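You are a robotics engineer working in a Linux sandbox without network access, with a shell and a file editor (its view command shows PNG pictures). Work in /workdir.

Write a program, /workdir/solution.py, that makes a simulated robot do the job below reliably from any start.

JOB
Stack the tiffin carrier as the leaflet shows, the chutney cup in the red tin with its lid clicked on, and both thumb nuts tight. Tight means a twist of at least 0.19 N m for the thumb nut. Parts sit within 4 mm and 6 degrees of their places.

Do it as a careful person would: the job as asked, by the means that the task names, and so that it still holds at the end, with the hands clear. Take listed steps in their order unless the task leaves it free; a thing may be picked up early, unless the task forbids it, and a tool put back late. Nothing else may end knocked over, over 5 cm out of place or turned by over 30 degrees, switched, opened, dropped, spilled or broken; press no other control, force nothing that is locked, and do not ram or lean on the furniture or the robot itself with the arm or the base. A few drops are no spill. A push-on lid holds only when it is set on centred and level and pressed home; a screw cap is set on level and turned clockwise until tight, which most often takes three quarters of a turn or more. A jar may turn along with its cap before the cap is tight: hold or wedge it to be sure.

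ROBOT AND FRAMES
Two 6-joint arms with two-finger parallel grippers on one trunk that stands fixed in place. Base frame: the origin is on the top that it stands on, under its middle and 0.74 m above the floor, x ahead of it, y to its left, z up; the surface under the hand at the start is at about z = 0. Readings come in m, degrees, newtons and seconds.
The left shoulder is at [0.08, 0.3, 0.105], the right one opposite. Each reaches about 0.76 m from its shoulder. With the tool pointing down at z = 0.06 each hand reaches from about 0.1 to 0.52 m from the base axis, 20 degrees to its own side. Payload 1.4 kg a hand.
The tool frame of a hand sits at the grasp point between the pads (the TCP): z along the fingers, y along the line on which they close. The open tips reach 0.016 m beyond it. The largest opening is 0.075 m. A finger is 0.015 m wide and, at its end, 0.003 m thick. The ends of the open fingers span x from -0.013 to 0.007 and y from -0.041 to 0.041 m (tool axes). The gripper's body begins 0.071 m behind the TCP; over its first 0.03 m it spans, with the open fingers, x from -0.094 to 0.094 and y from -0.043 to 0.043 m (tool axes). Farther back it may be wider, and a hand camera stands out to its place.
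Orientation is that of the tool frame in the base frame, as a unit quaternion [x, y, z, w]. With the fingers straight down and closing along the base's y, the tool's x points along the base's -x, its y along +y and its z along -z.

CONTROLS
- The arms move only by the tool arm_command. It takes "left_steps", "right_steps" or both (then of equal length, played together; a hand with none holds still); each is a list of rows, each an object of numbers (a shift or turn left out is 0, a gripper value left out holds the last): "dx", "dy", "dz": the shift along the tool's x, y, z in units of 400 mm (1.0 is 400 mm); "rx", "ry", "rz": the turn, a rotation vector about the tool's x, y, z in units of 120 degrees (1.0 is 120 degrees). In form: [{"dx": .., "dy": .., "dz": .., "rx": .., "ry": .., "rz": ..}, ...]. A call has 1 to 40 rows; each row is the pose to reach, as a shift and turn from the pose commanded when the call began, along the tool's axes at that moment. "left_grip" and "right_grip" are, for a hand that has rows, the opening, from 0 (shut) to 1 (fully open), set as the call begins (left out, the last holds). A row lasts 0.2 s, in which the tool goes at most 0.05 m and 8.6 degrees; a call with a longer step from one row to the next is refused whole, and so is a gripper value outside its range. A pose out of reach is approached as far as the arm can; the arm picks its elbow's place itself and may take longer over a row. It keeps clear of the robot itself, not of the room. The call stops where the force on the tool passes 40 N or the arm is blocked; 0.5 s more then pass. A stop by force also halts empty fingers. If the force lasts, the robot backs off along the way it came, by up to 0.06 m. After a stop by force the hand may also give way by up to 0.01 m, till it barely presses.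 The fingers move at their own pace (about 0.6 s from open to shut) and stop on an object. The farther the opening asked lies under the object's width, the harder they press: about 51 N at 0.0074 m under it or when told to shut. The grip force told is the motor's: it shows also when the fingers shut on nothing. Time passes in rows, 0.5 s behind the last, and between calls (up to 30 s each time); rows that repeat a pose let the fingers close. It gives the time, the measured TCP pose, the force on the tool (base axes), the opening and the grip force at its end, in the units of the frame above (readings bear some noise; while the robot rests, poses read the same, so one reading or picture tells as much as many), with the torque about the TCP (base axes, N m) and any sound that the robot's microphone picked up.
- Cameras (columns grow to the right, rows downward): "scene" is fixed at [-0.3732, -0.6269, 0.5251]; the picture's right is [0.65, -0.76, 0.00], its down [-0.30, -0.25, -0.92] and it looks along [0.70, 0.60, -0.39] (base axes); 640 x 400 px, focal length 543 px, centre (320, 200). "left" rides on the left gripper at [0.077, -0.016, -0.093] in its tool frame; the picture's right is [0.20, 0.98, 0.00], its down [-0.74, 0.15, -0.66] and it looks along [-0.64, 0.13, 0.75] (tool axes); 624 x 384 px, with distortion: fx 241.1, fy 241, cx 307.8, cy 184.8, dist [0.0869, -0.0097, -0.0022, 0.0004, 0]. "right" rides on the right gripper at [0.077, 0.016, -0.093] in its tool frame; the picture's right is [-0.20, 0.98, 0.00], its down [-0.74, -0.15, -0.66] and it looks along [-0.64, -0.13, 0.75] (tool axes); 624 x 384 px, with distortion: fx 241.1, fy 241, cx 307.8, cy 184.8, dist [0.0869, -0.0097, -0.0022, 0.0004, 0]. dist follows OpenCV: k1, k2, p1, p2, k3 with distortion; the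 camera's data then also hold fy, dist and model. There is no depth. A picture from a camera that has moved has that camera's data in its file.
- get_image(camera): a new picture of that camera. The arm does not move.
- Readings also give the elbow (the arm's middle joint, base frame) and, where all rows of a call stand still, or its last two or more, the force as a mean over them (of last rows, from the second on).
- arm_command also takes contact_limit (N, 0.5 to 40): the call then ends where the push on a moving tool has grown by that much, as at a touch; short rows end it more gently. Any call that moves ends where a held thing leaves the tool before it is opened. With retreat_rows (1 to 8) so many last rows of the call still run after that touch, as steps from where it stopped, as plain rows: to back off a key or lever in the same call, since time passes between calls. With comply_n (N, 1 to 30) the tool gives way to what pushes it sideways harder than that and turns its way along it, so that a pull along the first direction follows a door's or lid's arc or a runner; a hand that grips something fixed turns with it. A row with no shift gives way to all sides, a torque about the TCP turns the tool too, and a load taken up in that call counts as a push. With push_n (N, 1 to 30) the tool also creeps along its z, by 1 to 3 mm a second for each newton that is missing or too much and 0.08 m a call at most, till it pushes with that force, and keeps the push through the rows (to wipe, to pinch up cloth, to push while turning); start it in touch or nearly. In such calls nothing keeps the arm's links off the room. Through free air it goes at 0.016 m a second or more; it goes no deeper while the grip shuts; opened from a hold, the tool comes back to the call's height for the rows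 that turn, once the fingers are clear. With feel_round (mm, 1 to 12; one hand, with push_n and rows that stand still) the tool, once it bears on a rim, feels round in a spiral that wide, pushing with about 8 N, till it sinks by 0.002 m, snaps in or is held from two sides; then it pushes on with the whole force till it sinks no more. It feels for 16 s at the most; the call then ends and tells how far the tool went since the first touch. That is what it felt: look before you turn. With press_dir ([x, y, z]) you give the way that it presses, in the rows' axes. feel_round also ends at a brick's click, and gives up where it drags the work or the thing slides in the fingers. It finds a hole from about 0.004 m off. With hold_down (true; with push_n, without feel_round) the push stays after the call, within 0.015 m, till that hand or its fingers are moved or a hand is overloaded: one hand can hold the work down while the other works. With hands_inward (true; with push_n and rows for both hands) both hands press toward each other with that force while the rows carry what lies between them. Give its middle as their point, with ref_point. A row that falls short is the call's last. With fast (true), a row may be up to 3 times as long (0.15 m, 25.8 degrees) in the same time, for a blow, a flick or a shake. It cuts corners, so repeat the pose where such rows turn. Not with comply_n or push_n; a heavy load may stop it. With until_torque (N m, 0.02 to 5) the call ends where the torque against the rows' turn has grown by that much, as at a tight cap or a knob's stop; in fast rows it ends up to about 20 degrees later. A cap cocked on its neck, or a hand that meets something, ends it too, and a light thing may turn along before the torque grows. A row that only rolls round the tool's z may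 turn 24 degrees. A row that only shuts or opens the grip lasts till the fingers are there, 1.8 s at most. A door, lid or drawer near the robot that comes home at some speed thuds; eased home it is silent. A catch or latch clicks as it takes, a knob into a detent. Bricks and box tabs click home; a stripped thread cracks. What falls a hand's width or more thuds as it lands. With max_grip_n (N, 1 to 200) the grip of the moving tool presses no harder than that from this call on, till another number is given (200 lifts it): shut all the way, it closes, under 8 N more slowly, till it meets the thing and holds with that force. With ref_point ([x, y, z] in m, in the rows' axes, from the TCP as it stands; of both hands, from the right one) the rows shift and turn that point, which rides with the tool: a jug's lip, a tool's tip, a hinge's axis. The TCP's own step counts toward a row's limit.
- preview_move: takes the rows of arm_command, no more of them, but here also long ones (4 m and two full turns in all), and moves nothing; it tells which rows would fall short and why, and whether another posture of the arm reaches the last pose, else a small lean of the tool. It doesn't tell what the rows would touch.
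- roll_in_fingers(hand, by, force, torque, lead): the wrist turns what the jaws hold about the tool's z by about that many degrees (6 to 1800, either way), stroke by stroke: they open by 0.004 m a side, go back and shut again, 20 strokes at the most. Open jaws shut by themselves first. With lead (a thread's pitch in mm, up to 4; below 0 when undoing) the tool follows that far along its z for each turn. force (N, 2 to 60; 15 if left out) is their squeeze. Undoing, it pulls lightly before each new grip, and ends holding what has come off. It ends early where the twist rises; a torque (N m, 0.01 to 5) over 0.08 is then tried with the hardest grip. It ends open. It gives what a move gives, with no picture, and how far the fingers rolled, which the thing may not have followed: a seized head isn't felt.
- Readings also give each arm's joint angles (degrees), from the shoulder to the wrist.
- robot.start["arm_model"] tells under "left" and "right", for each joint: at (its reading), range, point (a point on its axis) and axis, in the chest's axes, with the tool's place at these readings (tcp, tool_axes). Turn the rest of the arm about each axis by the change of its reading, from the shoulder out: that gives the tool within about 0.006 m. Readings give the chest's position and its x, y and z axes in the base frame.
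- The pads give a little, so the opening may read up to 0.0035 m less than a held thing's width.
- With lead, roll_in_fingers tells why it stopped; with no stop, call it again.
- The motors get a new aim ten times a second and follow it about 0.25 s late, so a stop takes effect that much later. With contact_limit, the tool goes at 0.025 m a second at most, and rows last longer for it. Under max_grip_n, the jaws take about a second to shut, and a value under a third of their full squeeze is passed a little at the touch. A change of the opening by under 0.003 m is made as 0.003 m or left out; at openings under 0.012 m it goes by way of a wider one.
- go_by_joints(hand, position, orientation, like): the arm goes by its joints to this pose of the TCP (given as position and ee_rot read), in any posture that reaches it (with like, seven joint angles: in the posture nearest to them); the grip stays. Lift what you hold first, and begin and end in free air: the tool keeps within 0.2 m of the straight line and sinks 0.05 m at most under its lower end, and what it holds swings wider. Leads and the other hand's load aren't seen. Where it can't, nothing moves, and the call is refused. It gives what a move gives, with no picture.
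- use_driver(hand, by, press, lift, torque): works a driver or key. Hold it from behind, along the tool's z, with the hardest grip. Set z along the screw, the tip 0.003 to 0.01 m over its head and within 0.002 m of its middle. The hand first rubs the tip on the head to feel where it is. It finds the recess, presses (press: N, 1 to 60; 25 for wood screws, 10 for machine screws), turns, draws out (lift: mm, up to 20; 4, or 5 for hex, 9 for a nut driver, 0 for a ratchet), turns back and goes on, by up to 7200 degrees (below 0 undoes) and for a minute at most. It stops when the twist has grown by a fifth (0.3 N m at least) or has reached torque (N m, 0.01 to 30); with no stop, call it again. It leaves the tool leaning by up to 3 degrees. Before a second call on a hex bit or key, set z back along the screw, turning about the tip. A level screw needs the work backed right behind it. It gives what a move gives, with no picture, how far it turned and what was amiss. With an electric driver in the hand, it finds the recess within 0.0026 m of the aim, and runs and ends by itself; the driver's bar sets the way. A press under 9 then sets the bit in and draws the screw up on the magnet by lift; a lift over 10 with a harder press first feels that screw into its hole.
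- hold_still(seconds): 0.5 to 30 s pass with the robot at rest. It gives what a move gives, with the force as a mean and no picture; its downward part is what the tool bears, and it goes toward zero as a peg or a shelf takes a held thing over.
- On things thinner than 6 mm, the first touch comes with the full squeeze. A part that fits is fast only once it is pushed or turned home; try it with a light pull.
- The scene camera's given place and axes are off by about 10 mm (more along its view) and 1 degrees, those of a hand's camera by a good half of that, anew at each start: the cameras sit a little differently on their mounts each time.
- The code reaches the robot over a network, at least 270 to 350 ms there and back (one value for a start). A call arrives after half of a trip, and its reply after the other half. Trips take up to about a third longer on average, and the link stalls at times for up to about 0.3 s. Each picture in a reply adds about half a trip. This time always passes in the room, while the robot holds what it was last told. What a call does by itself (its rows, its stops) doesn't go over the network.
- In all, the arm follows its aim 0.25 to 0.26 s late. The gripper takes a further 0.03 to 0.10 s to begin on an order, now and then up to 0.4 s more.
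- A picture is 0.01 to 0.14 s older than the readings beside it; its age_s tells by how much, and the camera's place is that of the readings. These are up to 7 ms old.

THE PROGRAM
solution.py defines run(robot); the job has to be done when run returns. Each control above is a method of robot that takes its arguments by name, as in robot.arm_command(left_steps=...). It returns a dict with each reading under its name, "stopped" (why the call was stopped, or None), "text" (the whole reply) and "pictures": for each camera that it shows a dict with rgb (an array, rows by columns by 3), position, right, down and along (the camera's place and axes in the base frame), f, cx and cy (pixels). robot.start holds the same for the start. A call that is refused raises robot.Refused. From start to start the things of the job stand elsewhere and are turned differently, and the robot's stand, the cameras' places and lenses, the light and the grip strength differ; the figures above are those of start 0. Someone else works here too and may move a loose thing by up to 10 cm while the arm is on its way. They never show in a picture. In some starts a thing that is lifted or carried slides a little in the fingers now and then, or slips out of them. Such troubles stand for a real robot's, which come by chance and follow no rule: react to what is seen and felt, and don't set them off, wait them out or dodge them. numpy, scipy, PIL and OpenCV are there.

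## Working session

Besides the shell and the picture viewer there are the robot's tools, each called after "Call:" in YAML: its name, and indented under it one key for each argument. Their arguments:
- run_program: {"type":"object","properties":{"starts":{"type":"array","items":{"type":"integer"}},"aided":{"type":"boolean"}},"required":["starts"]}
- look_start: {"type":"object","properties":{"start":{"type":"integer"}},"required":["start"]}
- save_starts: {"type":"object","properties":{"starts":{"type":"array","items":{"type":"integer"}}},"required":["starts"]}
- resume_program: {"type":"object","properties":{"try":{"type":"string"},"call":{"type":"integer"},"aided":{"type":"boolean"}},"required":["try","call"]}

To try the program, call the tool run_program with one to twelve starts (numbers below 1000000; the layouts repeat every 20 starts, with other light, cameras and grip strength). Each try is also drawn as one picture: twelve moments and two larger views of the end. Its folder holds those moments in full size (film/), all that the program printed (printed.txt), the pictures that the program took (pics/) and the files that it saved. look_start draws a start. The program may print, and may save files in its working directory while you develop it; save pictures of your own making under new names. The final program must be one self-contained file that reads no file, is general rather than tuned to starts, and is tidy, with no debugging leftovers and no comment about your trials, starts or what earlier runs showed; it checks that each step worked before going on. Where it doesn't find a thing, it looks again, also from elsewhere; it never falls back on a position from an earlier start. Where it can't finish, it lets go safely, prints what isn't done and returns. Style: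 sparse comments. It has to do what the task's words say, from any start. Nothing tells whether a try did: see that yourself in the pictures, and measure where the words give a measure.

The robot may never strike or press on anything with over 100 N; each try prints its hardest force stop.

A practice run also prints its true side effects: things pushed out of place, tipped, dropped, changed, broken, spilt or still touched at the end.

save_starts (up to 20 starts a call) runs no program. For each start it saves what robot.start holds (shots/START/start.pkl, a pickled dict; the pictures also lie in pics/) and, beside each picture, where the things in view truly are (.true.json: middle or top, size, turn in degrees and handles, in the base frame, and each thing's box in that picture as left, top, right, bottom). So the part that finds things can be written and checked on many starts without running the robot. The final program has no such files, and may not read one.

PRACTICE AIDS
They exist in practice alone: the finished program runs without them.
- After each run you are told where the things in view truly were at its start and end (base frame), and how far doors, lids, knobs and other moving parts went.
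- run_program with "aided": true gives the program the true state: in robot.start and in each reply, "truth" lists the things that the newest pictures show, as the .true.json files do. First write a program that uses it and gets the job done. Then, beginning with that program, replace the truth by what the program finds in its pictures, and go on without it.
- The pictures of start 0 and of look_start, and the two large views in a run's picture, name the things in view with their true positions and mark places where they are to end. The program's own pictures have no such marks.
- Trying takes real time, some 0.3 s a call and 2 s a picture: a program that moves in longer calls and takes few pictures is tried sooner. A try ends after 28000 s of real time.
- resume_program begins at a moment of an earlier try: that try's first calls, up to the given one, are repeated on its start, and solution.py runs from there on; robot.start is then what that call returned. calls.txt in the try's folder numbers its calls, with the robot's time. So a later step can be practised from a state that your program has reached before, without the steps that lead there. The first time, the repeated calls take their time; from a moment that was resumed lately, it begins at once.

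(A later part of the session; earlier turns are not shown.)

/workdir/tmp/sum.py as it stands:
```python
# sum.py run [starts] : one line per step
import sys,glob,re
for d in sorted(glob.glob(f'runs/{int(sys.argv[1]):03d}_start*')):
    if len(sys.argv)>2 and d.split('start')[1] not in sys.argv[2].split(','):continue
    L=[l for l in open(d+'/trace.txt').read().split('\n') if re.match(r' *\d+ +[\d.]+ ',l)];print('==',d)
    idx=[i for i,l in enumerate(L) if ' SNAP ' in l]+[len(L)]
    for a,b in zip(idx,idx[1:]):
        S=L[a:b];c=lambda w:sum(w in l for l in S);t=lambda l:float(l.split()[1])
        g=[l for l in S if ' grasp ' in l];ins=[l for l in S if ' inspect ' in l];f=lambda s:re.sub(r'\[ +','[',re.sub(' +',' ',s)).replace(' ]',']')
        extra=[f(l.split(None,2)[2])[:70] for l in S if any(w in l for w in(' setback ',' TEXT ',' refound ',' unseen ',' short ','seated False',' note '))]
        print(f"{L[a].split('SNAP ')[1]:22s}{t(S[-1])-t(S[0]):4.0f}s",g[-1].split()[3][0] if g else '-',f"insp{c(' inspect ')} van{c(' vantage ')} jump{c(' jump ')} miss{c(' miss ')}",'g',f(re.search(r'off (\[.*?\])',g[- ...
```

```bash
cd /workdir && cat src/things.py src/shapes.py src/dev.py
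```

```text
# ---------------------------------------------------------------- the parts

ROD, ROD_RADIUS, ROD_TOP = 0.066, 0.003, 0.213
EARS = (shift(-ROD, 0, 0), shift(ROD, 0, 0))
TRAY = 0.004
TIN_RADIUS, TIN_HEIGHT, TIN_PITCH, TIN_FLOOR, TIN_EYE = 0.0539, 0.048, 0.042, 0.0095, 0.0344
CUP_RADIUS, CUP_HEIGHT = 0.022, 0.024
CAP_RADIUS, CAP_HEIGHT = 0.0252, 0.010
NUT_RADIUS, NUT_HEIGHT, NUT_START, NUT_SEAT, THREAD_PITCH = 0.0127, 0.0143, 0.209, 0.2025, 0.001

# hue from, hue to, least and greatest saturation
COLOURS = {"green": (68, 175, 0.15, 1), "blue": (190, 275, 0.15, 1), "yellow": (28, 68, 0.4, 1),
           "red": (-30, 20, 0.35, 1), "orange": (14, 48, 0.5, 1), "brass": (26, 64, 0.42, 1), "steel": (-180, 360, 0, 0.33)}


def tin_shape(colour):
    shape = Shape()
    shape.tube(0.0545, 0.0527, 0.0065, TIN_HEIGHT)
    shape.tube(0.0527, 0, 0.0065, TIN_FLOOR, flank=0)
    shape.tube(0.0495, 0, 0, 0.0065, flank=0)
    shape.ring(0.0527, TIN_HEIGHT)
    shape.ring(0.055, TIN_HEIGHT)
    shape.ring(0.0526, 0.0464, weight=0.3)
    shape.ring(0.0544, 0.0065, weight=0.4)
    shape.ring(0.0495, 0, weight=0.3)
    shape.ring(0.0526, TIN_FLOOR, weight=0.2)
    for ear in EARS:
        shape.tube(0.0083, 0.0047, TIN_EYE, 0.0403, ear)
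        for radius, z in ((0.0083, 0.0403), (0.0047, 0.0403), (0.0083, TIN_EYE), (0.0055, TIN_EYE)):
            shape.ring(radius, z, ear)
    if colour == "red":
        shape.tube(0.0273, 0.0231, 0.001, 0.0146, flank=0)
        shape.ring(0.0273, 0.0146, weight=0.6)
        shape.ring(0.0231, 0.0146, weight=0.6)
    shape.colour, shape.spots = colour, circles((TIN_RADIUS, TIN_HEIGHT), (0.0545, 0.038), (0.0545, 0.028))
    shape.tinted = True
    return shape


def frame_shape():
    shape = Shape()
    shape.tube(0.0575, 0.055, 0, 0.0083)
    shape.ring(0.0572, 0.0083)
    shape.ring(0.0572, 0, weight=0.5)
    for ear, s in zip(EARS, (-1, 1)):
        shape.tube(0.0029, 0, 0.004, ROD_TOP, ear)
        shape.ring(0.0024, ROD_TOP, ear)
        shape.path([(s * x, y, 0.004) for x, y in ((0.059, -0.0114), (0.0777, -0.0114), (0.0777, 0.0114), (0.059, 0.0114))])
    shape.colour, shape.spots = "steel", circles((0.02, 0.004), (0.04, 0.004))
    return shape


def lid_shape():
    shape = Shape()
    shape.tube(0.0553, 0, 0.005, 0.0086, flank=0)
    shape.ring(0.0553, 0.0086)
    shape.tube(0.0105, 0, 0.0086, 0.0234)
    shape.ring(0.0105, 0.0234)
    shape.ring(0.0105, 0.0086)
    for ear in EARS:
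        shape.tube(0.0084, 0.0042, 0.006, 0.0251, ear, 0.5)
        shape.ring(0.0084, 0.0251, ear)
        shape.ring(0.0042, 0.0251, ear)
        shape.ring(0.0084, 0.006, ear, 0.3)
    shape.colour, shape.spots = "steel", circles((0.025, 0.009), (0.045, 0.009))
    return shape


def handle_shape():
    shape = Shape()
    shape.block((-0.078, -0.0108, 0), (0.078, 0.0108, 0.004))
    shape.path([(0.078 * a, 0.0108 * b, 0.004) for a, b in ((1, 1), (1, -1), (-1, -1), (-1, 1), (1, 1))])
    grip = shift(0, 0, 0.034) @ turn("y", 90)
    shape.tube(0.0067, 0, -0.0188, 0.0188, grip)
    for ear, s in zip(EARS, (-1, 1)):
        shape.ring(0.004, 0.004, ear)
        shape.ring(0.0067, s * 0.0188, grip)
        shape.tube(0.002, 0, 0.004, 0.03, shift(s * 0.0265, 0, 0))
    shape.colour = "steel"
    shape.spots = np.array([(x, y, 0.004) for x in np.linspace(-0.055, 0.055, 12) for y in (-0.005, 0.005)])
    shape.low_spots = shape.spots * (1, 0.0108 / 0.005, 0.5)
    return shape


def cup_shape():
    shape = Shape()
    shape.tube(0.0218, 0.021, 0, CUP_HEIGHT)
    shape.ring(0.0218, CUP_HEIGHT)
    shape.tube(0.021, 0, 0, 0.001, flank=0)
    shape.ring(0.0217, 0, weight=0.4)
    shape.ring(0.0208, 0.001, weight=0.3)
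    shape.colour, shape.spots = "steel", circles((0.006, CUP_HEIGHT), (0.015, CUP_HEIGHT))
    shape.low_spots = circles((CUP_RADIUS, CUP_HEIGHT / 2))
    return shape


def cap_shape():
    shape = Shape()
    shape.tube(CAP_RADIUS, 0, 0, CAP_HEIGHT)
    shape.ring(CAP_RADIUS, CAP_HEIGHT)
    shape.ring(CAP_RADIUS, 0)
    shape.colour, shape.spots = "orange", circles((0.008, CAP_HEIGHT), (0.02, CAP_HEIGHT))
    return shape


def nut_shape():
    shape = Shape()
    shape.tube(NUT_RADIUS, 0, 0.004, NUT_HEIGHT)
    shape.ring(NUT_RADIUS, NUT_HEIGHT)
    shape.ring(NUT_RADIUS, 0.004, weight=0.6)
    shape.ring(0.003, NUT_HEIGHT)
    shape.tube(0.0073, 0, 0, 0.004, flank=0)
    shape.ring(0.0073, 0, weight=0.6)
    shape.ring(0.004, 0, weight=0.6)
    shape.colour, shape.spots = "brass", circles((0.008, NUT_HEIGHT))
    shape.low_spots = circles((NUT_RADIUS, 0.009), (0.01, 0.004))
    return shape


def hand_shape(side, opening):
    shape = Shape()
    for s in (-1, 1):
        def finger(*corners):
            return [(x / 1000, s * (y / 1000 + opening / 2), z / 1000) for x, y, z in corners]

        knuckle = [(6.5, 0, -15), (6.5, 6.2, -15), (-29, 0, -15), (-29, 6.2, -15)]
        shape.hull(finger((6.5, 0, 15), (6.5, 1.5, 15), (-7, 0, 11), (-7, 1.5, 11), *knuckle))
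        shape.hull(finger((6.5, 3, -66), (6.5, 23.5, -52), (6.5, 23.5, -66), (-75, 3, -66), (-75, 23.5, -66), *knuckle))
        if s == -SIGN[side]:
            shape.path(finger((5.9, 1, 16), (6.4, 6.2, -15), (6.4, 23.2, -55.8), (6.4, 23.3, -63.4), (5.2, 3.7, -62.4)))
            inner = (-49.7, 1.3, -39)
        else:
            shape.path(finger((5.9, 1, 16), (6.4, 6.2, -15), (5.9, 21.8, -50.6), (4.6, 23.3, -66)))
            inner = (-51.3, 2.2, -36.9)
        if opening > 0.06:
            shape.path(finger((3.3, -0.5, 13), (-6.8, -1.05, 9.9), inner))
    shape.block((-0.094, -0.05, -0.1), (0.0065, 0.05, -0.064))
    shape.tube(0.03, 0, -0.24, -0.1, shift(-0.044, 0, 0), flank=0)
    shape.hides_itself = False
    return shape

# ---------------------------------------------------------------- shapes

def circles(*sizes):
    """Points on circles about the z axis, each given by its radius and height."""
    a = np.arange(24) * np.pi / 12
    return np.concatenate([np.c_[r * np.cos(a), r * np.sin(a), np.full(24, z)] for r, z in sizes])


class Shape:
    """Solids in a thing's own frame, and points on the edges that they can show."""

    def __init__(self):
        self.tubes, self.hulls, self.flanks = [], [], []
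        self.points, self.tangents, self.weights = np.zeros((0, 3)), np.zeros((0, 3)), np.zeros(0)
        self.colour, self.spots, self.low_spots, self.tinted, self.hides_itself = None, None, None, False, True

    def add(self, points, tangents, weight):
        self.points = np.r_[self.points, points]
        self.tangents = np.r_[self.tangents, tangents]
        self.weights = np.r_[self.weights, np.full(len(points), weight)]

    def ring(self, radius, z, at=np.eye(4), weight=1.0):
        n = int(np.clip(radius * 3600, 24, 110))
        a = (np.arange(n) + 0.5) * 2 * np.pi / n
        c, s = np.cos(a), np.sin(a)
        self.add(apply(at, np.c_[radius * c, radius * s, np.full(n, z)]),
                 np.c_[-s, c, 0 * a] @ at[:3, :3].T * (2 * np.pi * radius / n), weight)

    def path(self, corners):
        corners = np.array(corners, float)
        for a, b in zip(corners, corners[1:]):
            n = max(2, int(norm(b - a) / 0.0028))
            self.add(a + np.outer((np.arange(n) + 0.5) / n, b - a), np.tile((b - a) / n, (n, 1)), 1.0)

    def tube(self, outer, inner, low, high, at=np.eye(4), flank=1.0):
        self.tubes.append((inv(at), outer, inner, low, high))
        if flank:
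            n = max(2, int((high - low) / 0.0035))
            self.flanks.append((at, outer, low + (np.arange(n) + 0.5) * (high - low) / n, (high - low) / n, flank))

    def hull(self, corners):
        self.hulls.append(spatial.ConvexHull(corners).equations)

    def block(self, low, high):
        self.hull([(x, y, z) for x in (low[0], high[0]) for y in (low[1], high[1]) for z in (low[2], high[2])])

    def outline(self, eye):
        """Edge points, their tangents and weights as seen from eye, hidden ones included."""
        points, tangents, weights = [self.points], [self.tangents], [self.weights]
        for at, radius, heights, step, weight in self.flanks:
            e = apply(inv(at), eye)
            distance = np.hypot(e[0], e[1])
            if distance < 1.05 * radius:
                continue
            for a in np.arctan2(e[1], e[0]) + np.arccos(radius / distance) * np.array([-1, 1]):
                foot = apply(at, (radius * np.cos(a), radius * np.sin(a), 0))
                points.append(foot + np.outer(heights, at[:3, 2]))
                tangents.append(np.tile(at[:3, 2] * step, (len(heights), 1)))
                weights.append(np.full(len(heights), weight))
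        return np.concatenate(points), np.concatenate(tangents), np.concatenate(weights)

    def hides(self, points, eye, grow=-0.0003):
        """Which of the points the solids hide from eye."""
        hidden = np.zeros(len(points), bool)
        with np.errstate(divide="ignore", invalid="ignore"):
            for back, outer, inner, low, high in self.tubes:
                p = apply(back, points)
                d = apply(back, eye) - p
                ta, tb = (low - grow - p[:, 2]) / d[:, 2], (high + grow - p[:, 2]) / d[:, 2]
                t0, t1 = np.maximum(np.minimum(ta, tb), 0), np.minimum(np.maximum(ta, tb), 1)
                a, b, c = (d[:, :2] ** 2).sum(1), (p[:, :2] * d[:, :2]).sum(1), (p[:, :2] ** 2).sum(1)
                near, first, last = (a * t * t + 2 * b * t + c for t in (np.clip(-b / a, t0, t1), t0, t1))
                hidden |= ((t0 < t1) & (near < (outer + grow) ** 2)
                           & (np.maximum(first, last) > (inner - grow) ** 2 * (inner > 0)))
            for planes in self.hulls:
                over = points @ planes[:, :3].T + planes[:, 3] - grow
                rate = (eye - points) @ planes[:, :3].T
                t = -over / rate
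                hidden |= (np.where(rate < 0, t, 0).max(1).clip(0) < np.where(rate >= 0, t, 1).min(1).clip(None, 1))
        return hidden

    def distance(self, points):
        distance = np.full(len(points), np.inf)
        for back, outer, inner, low, high in self.tubes:
            x, y, z = apply(back, points).T
            across = np.hypot(x, y)
            across, along = np.maximum(across - outer, inner - across), np.maximum(z - high, low - z)
            distance = np.minimum(distance, np.hypot(across.clip(0), along.clip(0)))
        for planes in self.hulls:
            distance = np.minimum(distance, (points @ planes[:, :3].T + planes[:, 3]).max(1))
        return distance

import pickle, traceback, sys, time
np.set_printoptions(precision=1,suppress=True,linewidth=220)
class Logger:
    def __init__(s,robot):
        s._r=robot;s.start=robot.start;s.Refused=robot.Refused;s.log=[('start',{},robot.start,None)];s.note=None;s.truth=[];s.time=0
    def __getattr__(s,n):
        f=getattr(s._r,n)
        def call(**k):
            if s.time>CAP:raise Cap
            r=f(**k)
            r2=dict(r);s.time=r.get('time_s',s.time)
            if r.get('truth'):s.truth=r['truth']
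            for l in r['text'].split('\n'):
                if 'sound' in l or 'heard' in l or 'click' in l or 'thud' in l: say('TEXT',l)
            if r.get('pictures'):
                r2['pictures']={c:dict(p,rgb=cv2.imencode('.png',p['rgb'])[1]) for c,p in r['pictures'].items()}
            s.log.append((n,k,r2,s.note));s.note=None
            return r
        return call
    def save(s):
        pickle.dump(s.log,open('log.pkl','wb'));pickle.dump(DOTS,open('dots.pkl','wb'));pickle.dump(FITS,open('fits.pkl','wb'));open('trace.txt','w').write('\n'.join(TRACE))
TN={'tiffin frame':'frame','tiffin handle':'handle','chutney cup lid':'cup lid'}
TRACE=[];DOTS={};FITS=[]
def say(*a):
    TRACE.append(f'{len(LG.log)-1:4d} {LG.time:6.1f} '+' '.join(map(str,a)))
def tru(thing):
    c=[t for t in LG.truth if TN.get(t['name'],t['name'].replace('tiffin tin','tin'))==thing.name or(t['name']=='thumb nut' and 'nut' in thing.name)]
    if not c:return None
    t=min(c,key=lambda t:norm(thing.pose()[:3,3]-t['centre']))
    return [round(1000*x) for x in (*t['centre'][:2],*t['foot_top_z'])]+[round(t['yaw']),t['tilt']]
def six(T):return untwist(T)*np.r_[[1000]*3,[57.3]*3]
def est(t):T=t.pose();return np.r_[T[:3,3]*1000,yaw_of(T),tilt_of(T)]
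def debug(kind,*a):
    if kind in('track','fingers'):
        p,t,m=a[:3]
        if m.amount>8:
            DOTS.setdefault(len(LG.log)-1,[]).append((t.name if t else 'fingers',p.project(apply(m.pose(),m.points)).astype(np.float16),m.quality,m.amount,m.surprise))
            FITS.append(dict(call=len(LG.log)-1,side=p.side,name=t.name if t else 'fingers',start=m.start,cov=inv(m.prior),C=m.pose(),q=m.quality,n=m.amount,colour=m.colour,camera=getattr(p,'camera',None),openings={k:h.opening for k,h in JOB.scene.hands.items()},others=[(next((x.name for x in JOB.scene.things if x.shape is sh),None) or next(k for k in SIDES if p.shapes[k] is sh),D) for sh,D in m.others]))
            if m.quality<.45 or m.surprise>30:say('  miss',p.side,t.name if t else 'fingers',f'n={m.amount:.0f} q={m.quality:.2f} s={m.surprise:.0f}')
    elif kind=='find':
        if a[1].tumbled:m=a[2];say('  cand',a[0].side,np.round(a[3][:3,3]*1000),f'tilt {tilt_of(a[3]):.0f} n {m.amount:.0f} q {m.quality:.2f} con {m.contrast:.2f} col {m.colour:.2f} s {m.surprise:.1f} ev {a[4]:.2f}')
    elif kind=='step':snapshot(a[0].replace('setting the ','').replace(' in place',''))
    elif kind=='play':
        arm,q,slack=a;e=arm.q-q;say('  play',arm.side[0],np.round(q),'err',np.array2string(e,precision=2),'s',slack.astype(int),'mm',(forward(arm.side,arm.q)-forward(arm.side,q))[:3,3]*1000,'bias',np.array2string(arm.bias,precision=2))
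    elif kind=='vantage':say('vantage',a[0].side,f'doubt {a[2]:.2f}',a[3].astype(int),a[4]*1000)
    elif kind in('grasp','gripped','lifted'):
        arm,t,g=a;say(kind,arm.side,t.name,'off',six(inv(g)@inv(t.pose())@arm.pose()),f'lean {180-tilt_of(g):.0f} open {arm.hand.opening*1000:.1f}',est(t),tru(t))
    elif kind=='inspect':
        arm,s=a;C,G=s.thing.seen_from(s.base);sd=np.sqrt(np.diag(G@s.thing.tracker.cov@G.T))*np.r_[[1000]*3,[57.3]*3]
        say('inspect',s.thing.name,'rel',six(inv(s.place(0))@s.thing.pose()),'sd',sd,'keys',np.ravel(s.offsets())*1000,'| est',est(s.thing),tru(s.thing),'| base',est(s.base),tru(s.base))
    elif kind=='wound':
        sc=JOB.scene;say('wound',*[f"{w.arm.side[0]} h {w.height()*1000:.1f} {tru(w.step.thing)} {wrench(w.arm)}" for w in a[0]],'| frame',est(sc.frame),tru(sc.frame))
    elif kind=='twisted':
        say('note twisted',*[f"| {w.arm.side[0]} by {a[1].get(w,0):.0f} tw {w.twist():.2f} sur {a[2][w]:.2f} h {w.height()*1000:.1f} {wrench(w.arm)}" for w in a[0]])
    elif kind=='probe':
        truths(a[0]);PROBE and probe(a[0])
    else:say(kind,*a)
def wrench(arm):
    r=[x[2] for x in LG.log[-6:] if arm.side+'_torque' in x[2]];r=next((x for x in r[-2:] if x.get('stopped')),r[-1])
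    return f"F{np.array(r[arm.side+'_contact_force'])} Tz {r[arm.side+'_torque'][2]:.2f} o {r[arm.side+'_opening']*1000:.1f} g {r[arm.side+'_grip_force']:.0f}"
PROBE=0;CAP=2200
def truths(winders):
    LG.get_image(camera='left');say('note truth',*[tru(w.step.thing) for w in winders],tru(JOB.scene.frame))
def probe(winders):
    JOB.swing_back(winders,winders,0);stroke({w:w.heading() for w in winders},0.,6);truths(winders)
    for k in range(9):
        if max(w.heading()-w.last for w in winders)<8:break
        stroke({w:w.heading()-8 for w in winders},None,5);say('note probe',*[f"| {w.arm.side[0]} {w.heading():.1f} tw {w.twist():.2f} {wrench(w.arm)}" for w in winders]);truths(winders)
        if max(w.twist() for w in winders)>PROBE:break
class Cap(BaseException):pass
def run(robot):
    global LG
    LG=Logger(robot)
    try: main(LG)
    except Cap:print('dev time cap')
    except Exception: traceback.print_exc(file=sys.stdout,limit=-4);say(traceback.format_exc())
    finally: LG.save()
def snapshot(tag):
    sc=JOB.scene;N=sc.tracker.nodes
    d=dict(cov=sc.tracker.cov,limits=sc.limits,homes=sc.homes,nodes=[{k:(('node',N.index(v)) if isinstance(v,Node) else v) for k,v in vars(n).items() if k in('parent','local','q','first','errors','known','tumbled','misses','votes')} for n in N],
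        hands={s:dict(mount=h.mount,opening=h.opening,finger_fits=h.finger_fits) for s,h in sc.hands.items()},arms=[dict(aim=a.aim,bias=a.bias,perch=a.perch) for a in JOB.arms],lens={s:vars(h.lens) for s,h in sc.hands.items()})
    pickle.dump(d,open(f'snap_{len(LG.log)-1+OFFSET}.pkl','wb'));say('SNAP',tag,len(LG.log)-1+OFFSET)
OFFSET=0
def resume(robot,folder,call):
    global JOB,OFFSET
    OFFSET=call;d=pickle.load(open(f'/workdir/runs/{folder}/snap_{call}.pkl','rb'))
    first=folder
    st=pickle.load(open('/workdir/shots/%d/start.pkl'%(int(folder.split('start')[1])%20),'rb'));robot.start=st
    JOB=Job(robot);sc=JOB.scene;N=sc.tracker.nodes;sc.tracker.cov=d['cov'];sc.limits=d['limits'];sc.homes=d.get('homes',{})
    for n,v in zip(N,d['nodes']):
        for k,x in v.items():setattr(n,{'found':'known'}.get(k,k),N[x[1]] if isinstance(x,tuple) and x and x[0]=='node' else x)
        if isinstance(n,Linkage):n.correct(0)
    for s,h in sc.hands.items():vars(h).update(d['hands'][s]);vars(h.lens).update(d['lens'][s])
    for a,v in zip(JOB.arms,d['arms']):vars(a).update(v)
    return JOB
def main(robot):
    global JOB
    JOB=Job(robot);JOB.run()
```

```bash
cd /workdir && sed -n 283,304p src/job.py && cat tmp/sim.py && cat tmp/ed.py && ls runs | tail -20
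```

```text
                across = unit(np.cross(UP, eyes[0] - marks[0]))
                known = np.diag([0, 0, 0, 1e4]) + 150 * np.outer(np.r_[across, 0], np.r_[across, 0])
        blinds.append((hand_shape(arm.side, arm.hand.opening), tool))
        return self.post(arm.other, marks, known, blinds, avoid=self.shaft(arm, step))

    def confirm(self, step):
        """Make sure that the thing sits in its place, looking from other sides while in doubt."""
        thing, known, sightings = step.thing, 0.0, 0
        for k in range(5):
            arm = sorted(self.arms, key=lambda arm: gap(arm.pose(), thing.pose())[0])[::-1][k > 2]
            if k:
                known = self.post(arm, apply(step.place(step.seat), step.marks()), known, [(thing.shape, thing.pose())])
                thing.loosen(spread_of(1, 2, 2, 1) * (not step.seated()))
            sightings += thing in self.look(arm)
            debug("inspect", arm, step)
            if sightings and step.seated() and (step.sure() or sightings > 2):
                thing.attach(step.base)
                thing.tumbled = False
                spread = spread_of(0.3, 5, 1, 90) if step.thread else spread_of(1, 0.7, 0.7, 1 if thing.eared else 90)
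                return self.scene.tracker.assume(thing, step.base, step.nearest_seat(), spread)
        thing.lose()
        thing.known = sightings > 1
# own kinematic toy world with ray-cast pictures: closed-loop test of control flow. sim.py layout first_step last_step [event...]
exec(open('tmp/lib.py').read());use('kin','shapes','things','picture','track','scene','arm','plan','job','dev')
LAY=pickle.load(open('tmp/layouts.pkl','rb'));PROBE=0;CAP=1e9
COL={'green':(60,150,70),'blue':(50,90,200),'yellow':(220,190,40),'red':(200,45,40),'orange':(235,130,30),'brass':(190,160,60),'steel':(170,172,175),None:(45,45,48)}
def cast(shape,o,d):
    t=np.full(len(d),np.inf);N=np.zeros((len(d),3))
    def put(tt,ok,n):
        ok=ok&(tt>.005)&(tt<t);t[ok]=tt[ok];N[ok]=n[ok] if n.ndim==2 else n
    with np.errstate(all='ignore'):
        for back,R,r,lo,hi in shape.tubes:
            p=apply(back,o);v=d@back[:3,:3].T
            for z in(lo,hi):
                tt=(z-p[2])/v[:,2];q=np.hypot(p[0]+tt*v[:,0],p[1]+tt*v[:,1]);put(tt,(q<R)&(q>=r),back[2,:3])
            a=(v[:,:2]**2).sum(1);b=v[:,:2]@p[:2]
            for rr,s in((R,-1),(r,1)):
                if rr:
                    tt=(-b+s*np.sqrt(b*b-a*(p[:2]@p[:2]-rr*rr)))/a;h=p+tt[:,None]*v;put(tt,(h[:,2]>lo)&(h[:,2]<hi),(h*(1,1,0)/rr)@back[:3,:3])
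        for P in shape.hulls:
            rate=d@P[:,:3].T;tt=-(P[:,:3]@o+P[:,3])/rate;e=np.where(rate<0,tt,-np.inf);put(e.max(1),e.max(1)<np.where(rate>=0,tt,np.inf).min(1),P[e.argmax(1),:3])
    return t,N
class Body:pass
class Sim:
    Refused=KeyError
    def __init__(s,l,seed=0):
        s.rng=rng=np.random.default_rng(seed);s.start=start=pickle.load(open(f'shots/{l}/start.pkl','rb'));s.r={k:v for k,v in start.items() if k!='pictures'};s.r.update(text='',stopped=None)
        s.aim={h:read_pose(h,start) for h in SIDES};s.t=0;s.sc=sc=Scene(start);s.steps=leaflet(sc);nuts=list(sc.nuts);s.rays={};s.events=[];s.held={};s.slip={};s.since=0;s.snapped=False
        for h,H in sc.hands.items():
            H.linkage.correct(rng.normal(size=11)*np.sqrt(np.diag(sc.tracker.cov)[H.linkage.slots])*.7);H.camera.correct(rng.normal(size=6)*spread_of(2,4,.3,.3))
            L=H.lens;u=np.dstack(np.meshgrid(np.arange(624.),np.arange(384.))).reshape(-1,1,2)
            x=cv2.undistortPoints(u,np.array([[L.focal[0],0,L.centre[0]],[0,L.focal[1],L.centre[1]],[0,0,1]]),np.array(L.dist))[:,0];x=np.c_[x,np.ones(len(x))];s.rays[h]=x/norm(x,axis=1,keepdims=True)
        for t in LAY[l]:
            t=LAY[l][t] if isinstance(t,(str,int)) else t
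            n=TN.get(t['name'],t['name'].replace('tiffin tin','tin'));th=nuts.pop(0) if n=='thumb nut' else next((x for x in sc.things if x.name==n),None)
            if th:th.local=standing(*t['centre'][:2],th.floor,t['yaw']);th.known=True
        for tube in[(.0109,0,.0,.0044)][:0]:pass
        for n in sc.nuts:n.shape.tubes[0]=(np.eye(4),NUT_RADIUS,.003,.004,NUT_HEIGHT);n.shape.tubes[1]=(np.eye(4),.0073,.004,0,.004)
        sc.cup.shape.tube(.021,0,0,.001);sc.frame.shape.tube(.055,0,0,.004)
        for e,g in zip(EARS,(-1,1)):sc.frame.shape.block((min(g*.059,g*.0777),-.0114,0),(max(g*.059,g*.0777),.0114,.004))
    def get_image(s,camera):
        sc=s.sc;H=sc.hands[camera];C=H.camera.pose();o=C[:3,3];d=s.rays[camera]@C[:3,:3].T
        with np.errstate(all='ignore'):t=np.where(d[:,2]<0,(.002-o[2])/d[:,2],9.)
        p=o+t[:,None]*d;rgb=np.outer(1+.04*np.sin(p[:,1]*300+3*np.sin(p[:,0]*25)),(120,105,90.))
        for shape,T,c,R in[(x.shape,x.pose(),(0,0,x.height/2),np.hypot(x.height/2,.08 if x.eared else x.radius)+.003) for x in sc.things]+[(hand_shape(h,s.r[h+'_opening']),G.tool.pose(),(-.03,0,-.1),.15) for h,G in sc.hands.items()]:
            v=apply(T,c)-o;k=np.flatnonzero(d@v>np.sqrt(v@v-R*R)) if v@v>R*R else np.arange(len(d))
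            if not len(k):continue
            tt,N=cast(shape,apply(inv(T),o),d[k]@T[:3,:3]);ok=tt<t[k];N=N[ok]@T[:3,:3].T;N*=-np.sign((N*d[k[ok]]).sum(1))[:,None];k=k[ok];t[k]=tt[ok]
            z=(o[2]+t[k]*d[k,2]-T[2,3])*(shape.colour is not None)
            rgb[k]=np.outer((.55+.4*N@unit((.3,.2,1)))*(.85+4*z.clip(0,.05)),COL[shape.colour])
        rgb=cv2.GaussianBlur(rgb.reshape(384,624,3),(0,0),.7)+s.rng.normal(size=(384,624,3))*2;s.t+=1
        Cn=read_pose(camera,s.r)@H.mount
        return dict(text='',truth=s.truth(),pictures={camera:dict(s.start['pictures'][camera],rgb=rgb.clip(0,255).astype(np.uint8),position=Cn[:3,3],right=Cn[:3,0],down=Cn[:3,1],along=Cn[:3,2])})
    def truth(s):return[dict(name='thumb nut' if 'nut' in x.name else x.name,centre=x.pose()[:3,3],foot_top_z=(x.pose()[2,3],0),yaw=yaw_of(x.pose()),tilt=round(tilt_of(x.pose()))) for x in s.sc.things]
    def go_by_joints(s,hand,**k):s.aim[hand]=read_pose(hand,s.r);return dict(s.r,time_s=s.t)
    def between(s,h,o):
        T=s.sc.hands[h].tool.pose();g=np.array([(x,y,z) for y in np.arange(-o/2,o/2,.0004) for x in(-.004,0,.004) for z in(.004,.009,.014)]).reshape(-1,3)
        for x in s.sc.things:
            if x is not s.sc.frame and len(g) and norm(x.pose()[:3,3]-T[:3,3])<.1:
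                y=g[x.shape.distance(apply(inv(x.pose())@T,g))<=1e-4,1]
                if len(y):return x,(y.max()+y.min())/2,s.step(x).hold.width+.0005
        return None,0,0
    def step(s,x):
        c=[t for t in s.steps if t.thing is x][0]
        if c.thread:c.x=ROD*np.sign((inv(s.sc.frame.pose())@x.pose())[0,3])
        return c
    def land(s,x):
        st=s.step(x);b,z=st.offsets()
        if b.max()<.008 and z.max()<st.mouth+.02 and(st.base.parent or st.base is s.sc.frame):x.reset(st.base,st.nearest_seat(),FLOOR)
        else:
            T=x.pose();rest=min(x.rests,key=lambda r:abs(tilt_of(r)-tilt_of(T)));yaw=yaw_of(T@inv(rest)) if tilt_of(rest)==0 else deg(np.arctan2(T[0,2],-T[1,2]))
            x.reset(None,standing(*T[:2,3],TRAY,yaw)@rest,FLOOR);say('SIM landed',x.name,est(x))
    def arm_command(s,**k):
        stopped=None;heard='';sc=s.sc
        for h in SIDES:
            if h+'_steps' not in k:continue
            H=sc.hands[h];rows=k[h+'_steps'];n=len(rows);assert 1<=n<=40;q=inverse(h,read_pose(h,s.r));A=s.aim[h];nut=0;Y=H.tool.pose()
            if h+'_grip' in k:
                o=k[h+'_grip']*.075;x=s.held.get(h);s.slip[h]=.05 if o else .45
                if x and o>s.r[h+'_opening']:
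                    del s.held[h]
                    if x.held():s.land(x)
                elif not x and o<s.r[h+'_opening']:
                    x,y,w=s.between(h,s.r[h+'_opening'])
                    if x and w>o:
                        s.held[h]=x;s.since=0
                        if not(s.step(x).thread and x.parent is sc.frame):x.reset(H.tool,shift(0,-y,0)@inv(H.tool.pose())@x.pose(),FLOOR)
                        s.r[h+'_opening']=w
                if h not in s.held:s.r[h+'_opening']=o
                s.r[h+'_grip_force']=20*(h in s.held)
            for row in rows:
                v=np.array([row.get(c,0) for c in('dx','dy','dz','rx','ry','rz')]);T=A@twist(v*np.repeat([.4,rad(120)],3));a=inverse(h,T);assert np.isfinite(a).all()
                load=burden(h,q);lag=LAG+LAG_BY_LOAD*np.abs(load);a=a+SAG_BY_LOAD*load;q=np.clip(q,a-lag,a+lag);before=H.tool.pose();H.linkage.move_to(q);s.aim[h]=T;x=s.held.get(h)
                if x and x.parent is sc.frame:
                    x.local[2,3]=min(x.local[2,3],max(x.local[2,3]+yaw_of(H.tool.pose()@inv(before))/360*.001,.202-s.slip[h]/2160));nut=max(.202-x.local[2,3],0)*2160
                elif x:
                    st=s.step(x);b,z=st.offsets();low=st.seat if b.max()<.003 or(b.max()<.008 and z.mean()<st.mouth-.002) else st.mouth if b.max()<.008 else TRAY-st.base.pose()[2,3]
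                    if z.mean()<low and tilt_of(x.pose())<15:x.local=inv(H.tool.pose())@raised(x.pose(),low-z.mean())
                if not x and s.r[h+'_opening']==0 and sc.cap.parent and norm(apply(H.tool.pose(),FINGERTIP)-apply(sc.cap.pose(),(0,0,0)))<.008 and not s.snapped:heard='snap';s.snapped=True
                B=Arm.balls(ARMS[h],q,s.r[h+'_opening'],False);room=sc.room(B[None],[t for t in sc.things if t is x]).min()
                if room<-.004 and s.r[h+'_opening']:s.bumps=min(getattr(s,'bumps',0),room);say('SIM bump',h,round(room*1000))
            s.r[h+'_torque']=[0,0,nut-.11*np.sign(yaw_of(H.tool.pose()@inv(Y)))+s.rng.normal()*.025];T=forward(h,q);s.r[h+'_position']=T[:3,3];s.r[h+'_ee_rot']=Rotation.from_matrix(T[:3,:3]).as_quat();s.since+=h in s.held
            for e in s.events[:1]:
                if e(s,h):s.events.pop(0);stopped=getattr(s,'stop',None);s.stop=None
        s.t+=.2*n+.8
        return dict(s.r,time_s=s.t,stopped=stopped,heard=heard)
def drop(after,rest=0,dx=.03,dy=.03,yaw=40,z=TRAY,tilt=0):
    def e(s,h):
        x=s.held.get(h)
        if x and x.held() and s.since>=after:
            del s.held[h];s.r[h+'_opening']=0;s.r[h+'_grip_force']=20;s.stop='the held thing left the tool'
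            if rest is None:s.land(x)
            else:x.reset(None,standing(*(x.pose()[:2,3]+(dx,dy)),z,yaw)@turn('x',tilt)@x.rests[rest],FLOOR)
            say('SIM dropped',x.name,est(x));return True
    return e
def move(name,dx,dy,yaw=0,near=.16):
    def e(s,h):
        x=next(t for t in s.sc.things if t.name==name)
        if JOB.scene.homes and norm((s.sc.hands[h].tool.pose()-x.pose())[:2,3])<near:x.local=shift(dx,dy,0)@x.local@turn('z',yaw);say('SIM moved',name,est(x));return True
    return e
def snapshot(tag):say('SNAP',tag)
def scenario(l,first,last,events=(),seed=0,survey=True):
    global LG,JOB,ARMS
    TRACE.clear();FITS.clear();DOTS.clear();t0=time.time();S=Sim(l,seed);ARMS={h:Arm(S,S.sc,h) for h in SIDES};LG=Logger(S);JOB=job=Job(LG)
    for st,mine in list(zip(S.steps,job.steps))[:first]:
        st.thing.reset(st.base,shift(st.x,0,st.seat),FLOOR);mine.thing.reset(mine.base,shift(st.x,0,st.seat),spread_of(1,.7,.7,1));mine.thing.known=True;mine.thing.votes[0]=99
    if first:job.scene.frame.reset(None,S.sc.frame.pose(),spread_of(2,.3,.4,2));job.scene.frame.known=True;job.scene.frame.votes[0]=99
    try:
        if first:
            for t,m in zip(S.sc.things,job.scene.things):
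                if not m.known:m.reset(None,t.pose(),spread_of(2,1,.4,2));m.known=True;m.votes[0]=99
            for a in job.arms:a.play(line(a.q,a.rest,.03),WIDEST);job.look(a,job.scene.loose());a.grip(0);job.look(a,job.scene.loose())
            job.scene.fence()
        else:job.survey()
        S.events=list(events)
        for st in job.steps[first:last]:say('SNAP',st.thing.name);job.persist(job.put,st)
        if last>10:job.persist(job.fasten,job.steps[-2:])
        job.persist(job.withdraw)
    except Exception:print('  !',repr(sys.exception()),[f'{f.name}:{f.lineno}' for f in traceback.extract_tb(sys.exception().__traceback__)[1:]])
    import re
    notes=[re.sub(r'\[ +','[',re.sub(' +',' ',x.split(None,2)[2]))[:90] for x in TRACE if any(w in x for w in('setback','SIM','refound','relay')) and 'bump' not in x]
    print(f'L{l} {first}-{last} sim {S.t:.0f}s cpu {time.time()-t0:.0f}s bump {getattr(S,"bumps",0)*1000:.0f} nuts',[round(max(.202-n.local[2,3],0)*2160,2) for n in S.sc.nuts if n.parent],'placed',[int(S.step(st.thing).seated()) for st in S.steps[first:last]],*['\n     '+n for n in notes[:14]],flush=True)
    d=f'runs/999_start{seed}';os.makedirs(d,exist_ok=True);os.chdir(d);LG.save();os.chdir('/workdir')
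if __name__=='__main__':
    for a in sys.argv[1:]:eval('scenario('+a+')')
def sub(f,old,new,count=1):
    p='/workdir/src/'+f+'.py';s=open(p).read();assert old in s,(f,old);open(p,'w').write(s.replace(old,new) if count==0 else s.replace(old,new,count))
def between(f,a,b,new):
    p='/workdir/src/'+f+'.py';s=open(p).read();i=s.index(a);j=s.index(b,i+1) if b else len(s);open(p,'w').write(s[:i]+new+s[j:])
016_start5
017_start5
018_start5
019_start0
019_start1
019_start12
019_start3
020_start0
020_start3
020_start5
020_start6
999_start0
999_start1
999_start2
999_start3
999_start4
999_start5
999_start6
999_start7
999_start8
```

```bash
cd /workdir && python tmp/sum.py 20 0 3 2>&1 | cut -c1-220 | head -90
```

```text
== runs/020_start0
green tin 85           128s r insp13 van3 jump2 miss9 g [2.1 -1.8 0.2 0.2 0.1 -0.1] [-0.1 1.7 3.6 0.6 0.1 -0.2]
blue tin 142           126s l insp13 van3 jump1 miss8 g [-0.4 -1.1 -0.1 0.3 -0.1 0.1] [1.1 0.1 46.3 0.2 0.4 0.5]
yellow tin 197         103s r insp10 van2 jump0 miss8 g [-0.1 -0.9 0.5 0.2 0.1 0.2] [-1.2 0.8 88.3 -0.2 0.6 0.3]
red tin 243            104s l insp12 van2 jump0 miss27 g [0.2 0.3 -0.6 0. -0. 0.1] [0.6 -0.8 129.5 -0.1 -0.5 -0.]
chutney cup 294         80s l insp11 van3 jump0 miss26 g [0.3 -0.2 -0.5 0. 0.2 0.] [1. 0. 7.8 1. 1.2 -0.2]
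cup lid 338            109s l insp9 van2 jump1 miss8 g [0. -0.9 1.1 0.2 -0.1 -0.1] [0.2 0.2 16.5 -0.8 -0.9 0.1] TEXT heard: snap
tiffin lid 387         116s r insp12 van3 jump0 miss2 g [-0.4 -0.7 -0.5 0.2 -0. -0.] [-1.3 2.8 172.3 0.7 -0.6 -0.3]
handle 439              88s r insp9 van2 jump1 miss2 g [-0.1 -0.7 -0.3 -0.2 0.1 -0.1] [-0.3 -0.3 196.2 -0.4 -0.4 -0.1]
first thumb nut 481    104s l insp9 van2 jump3 miss5 g [-2. 0.4 -3.1 -0.1 -0.1 0.1] [0.8 -0. 207.6 0.5 -1.1 -79.9] note first stroke 80.0
second thumb nut 527   167s l insp21 van4 jump0 miss3 g [-0.8 -0. -1.4 0.3 0.1 -0.] [1. -0.4 207.9 -0.1 0.7 -60.3] note first stroke 60.0
tightening the nuts 612 755s l insp31 van8 jump4 miss101 g [-1.4 -0.3 0.5 -0.2 -0.1 0.1] [-7.9 0.1 211. 0.9 3.3 1.2] note sweeps [(-0.066, -10, -65, 50), (0.066, -265, -320, 50)] note friction [[0.08, 0.09, 0.08], [0.05,
```

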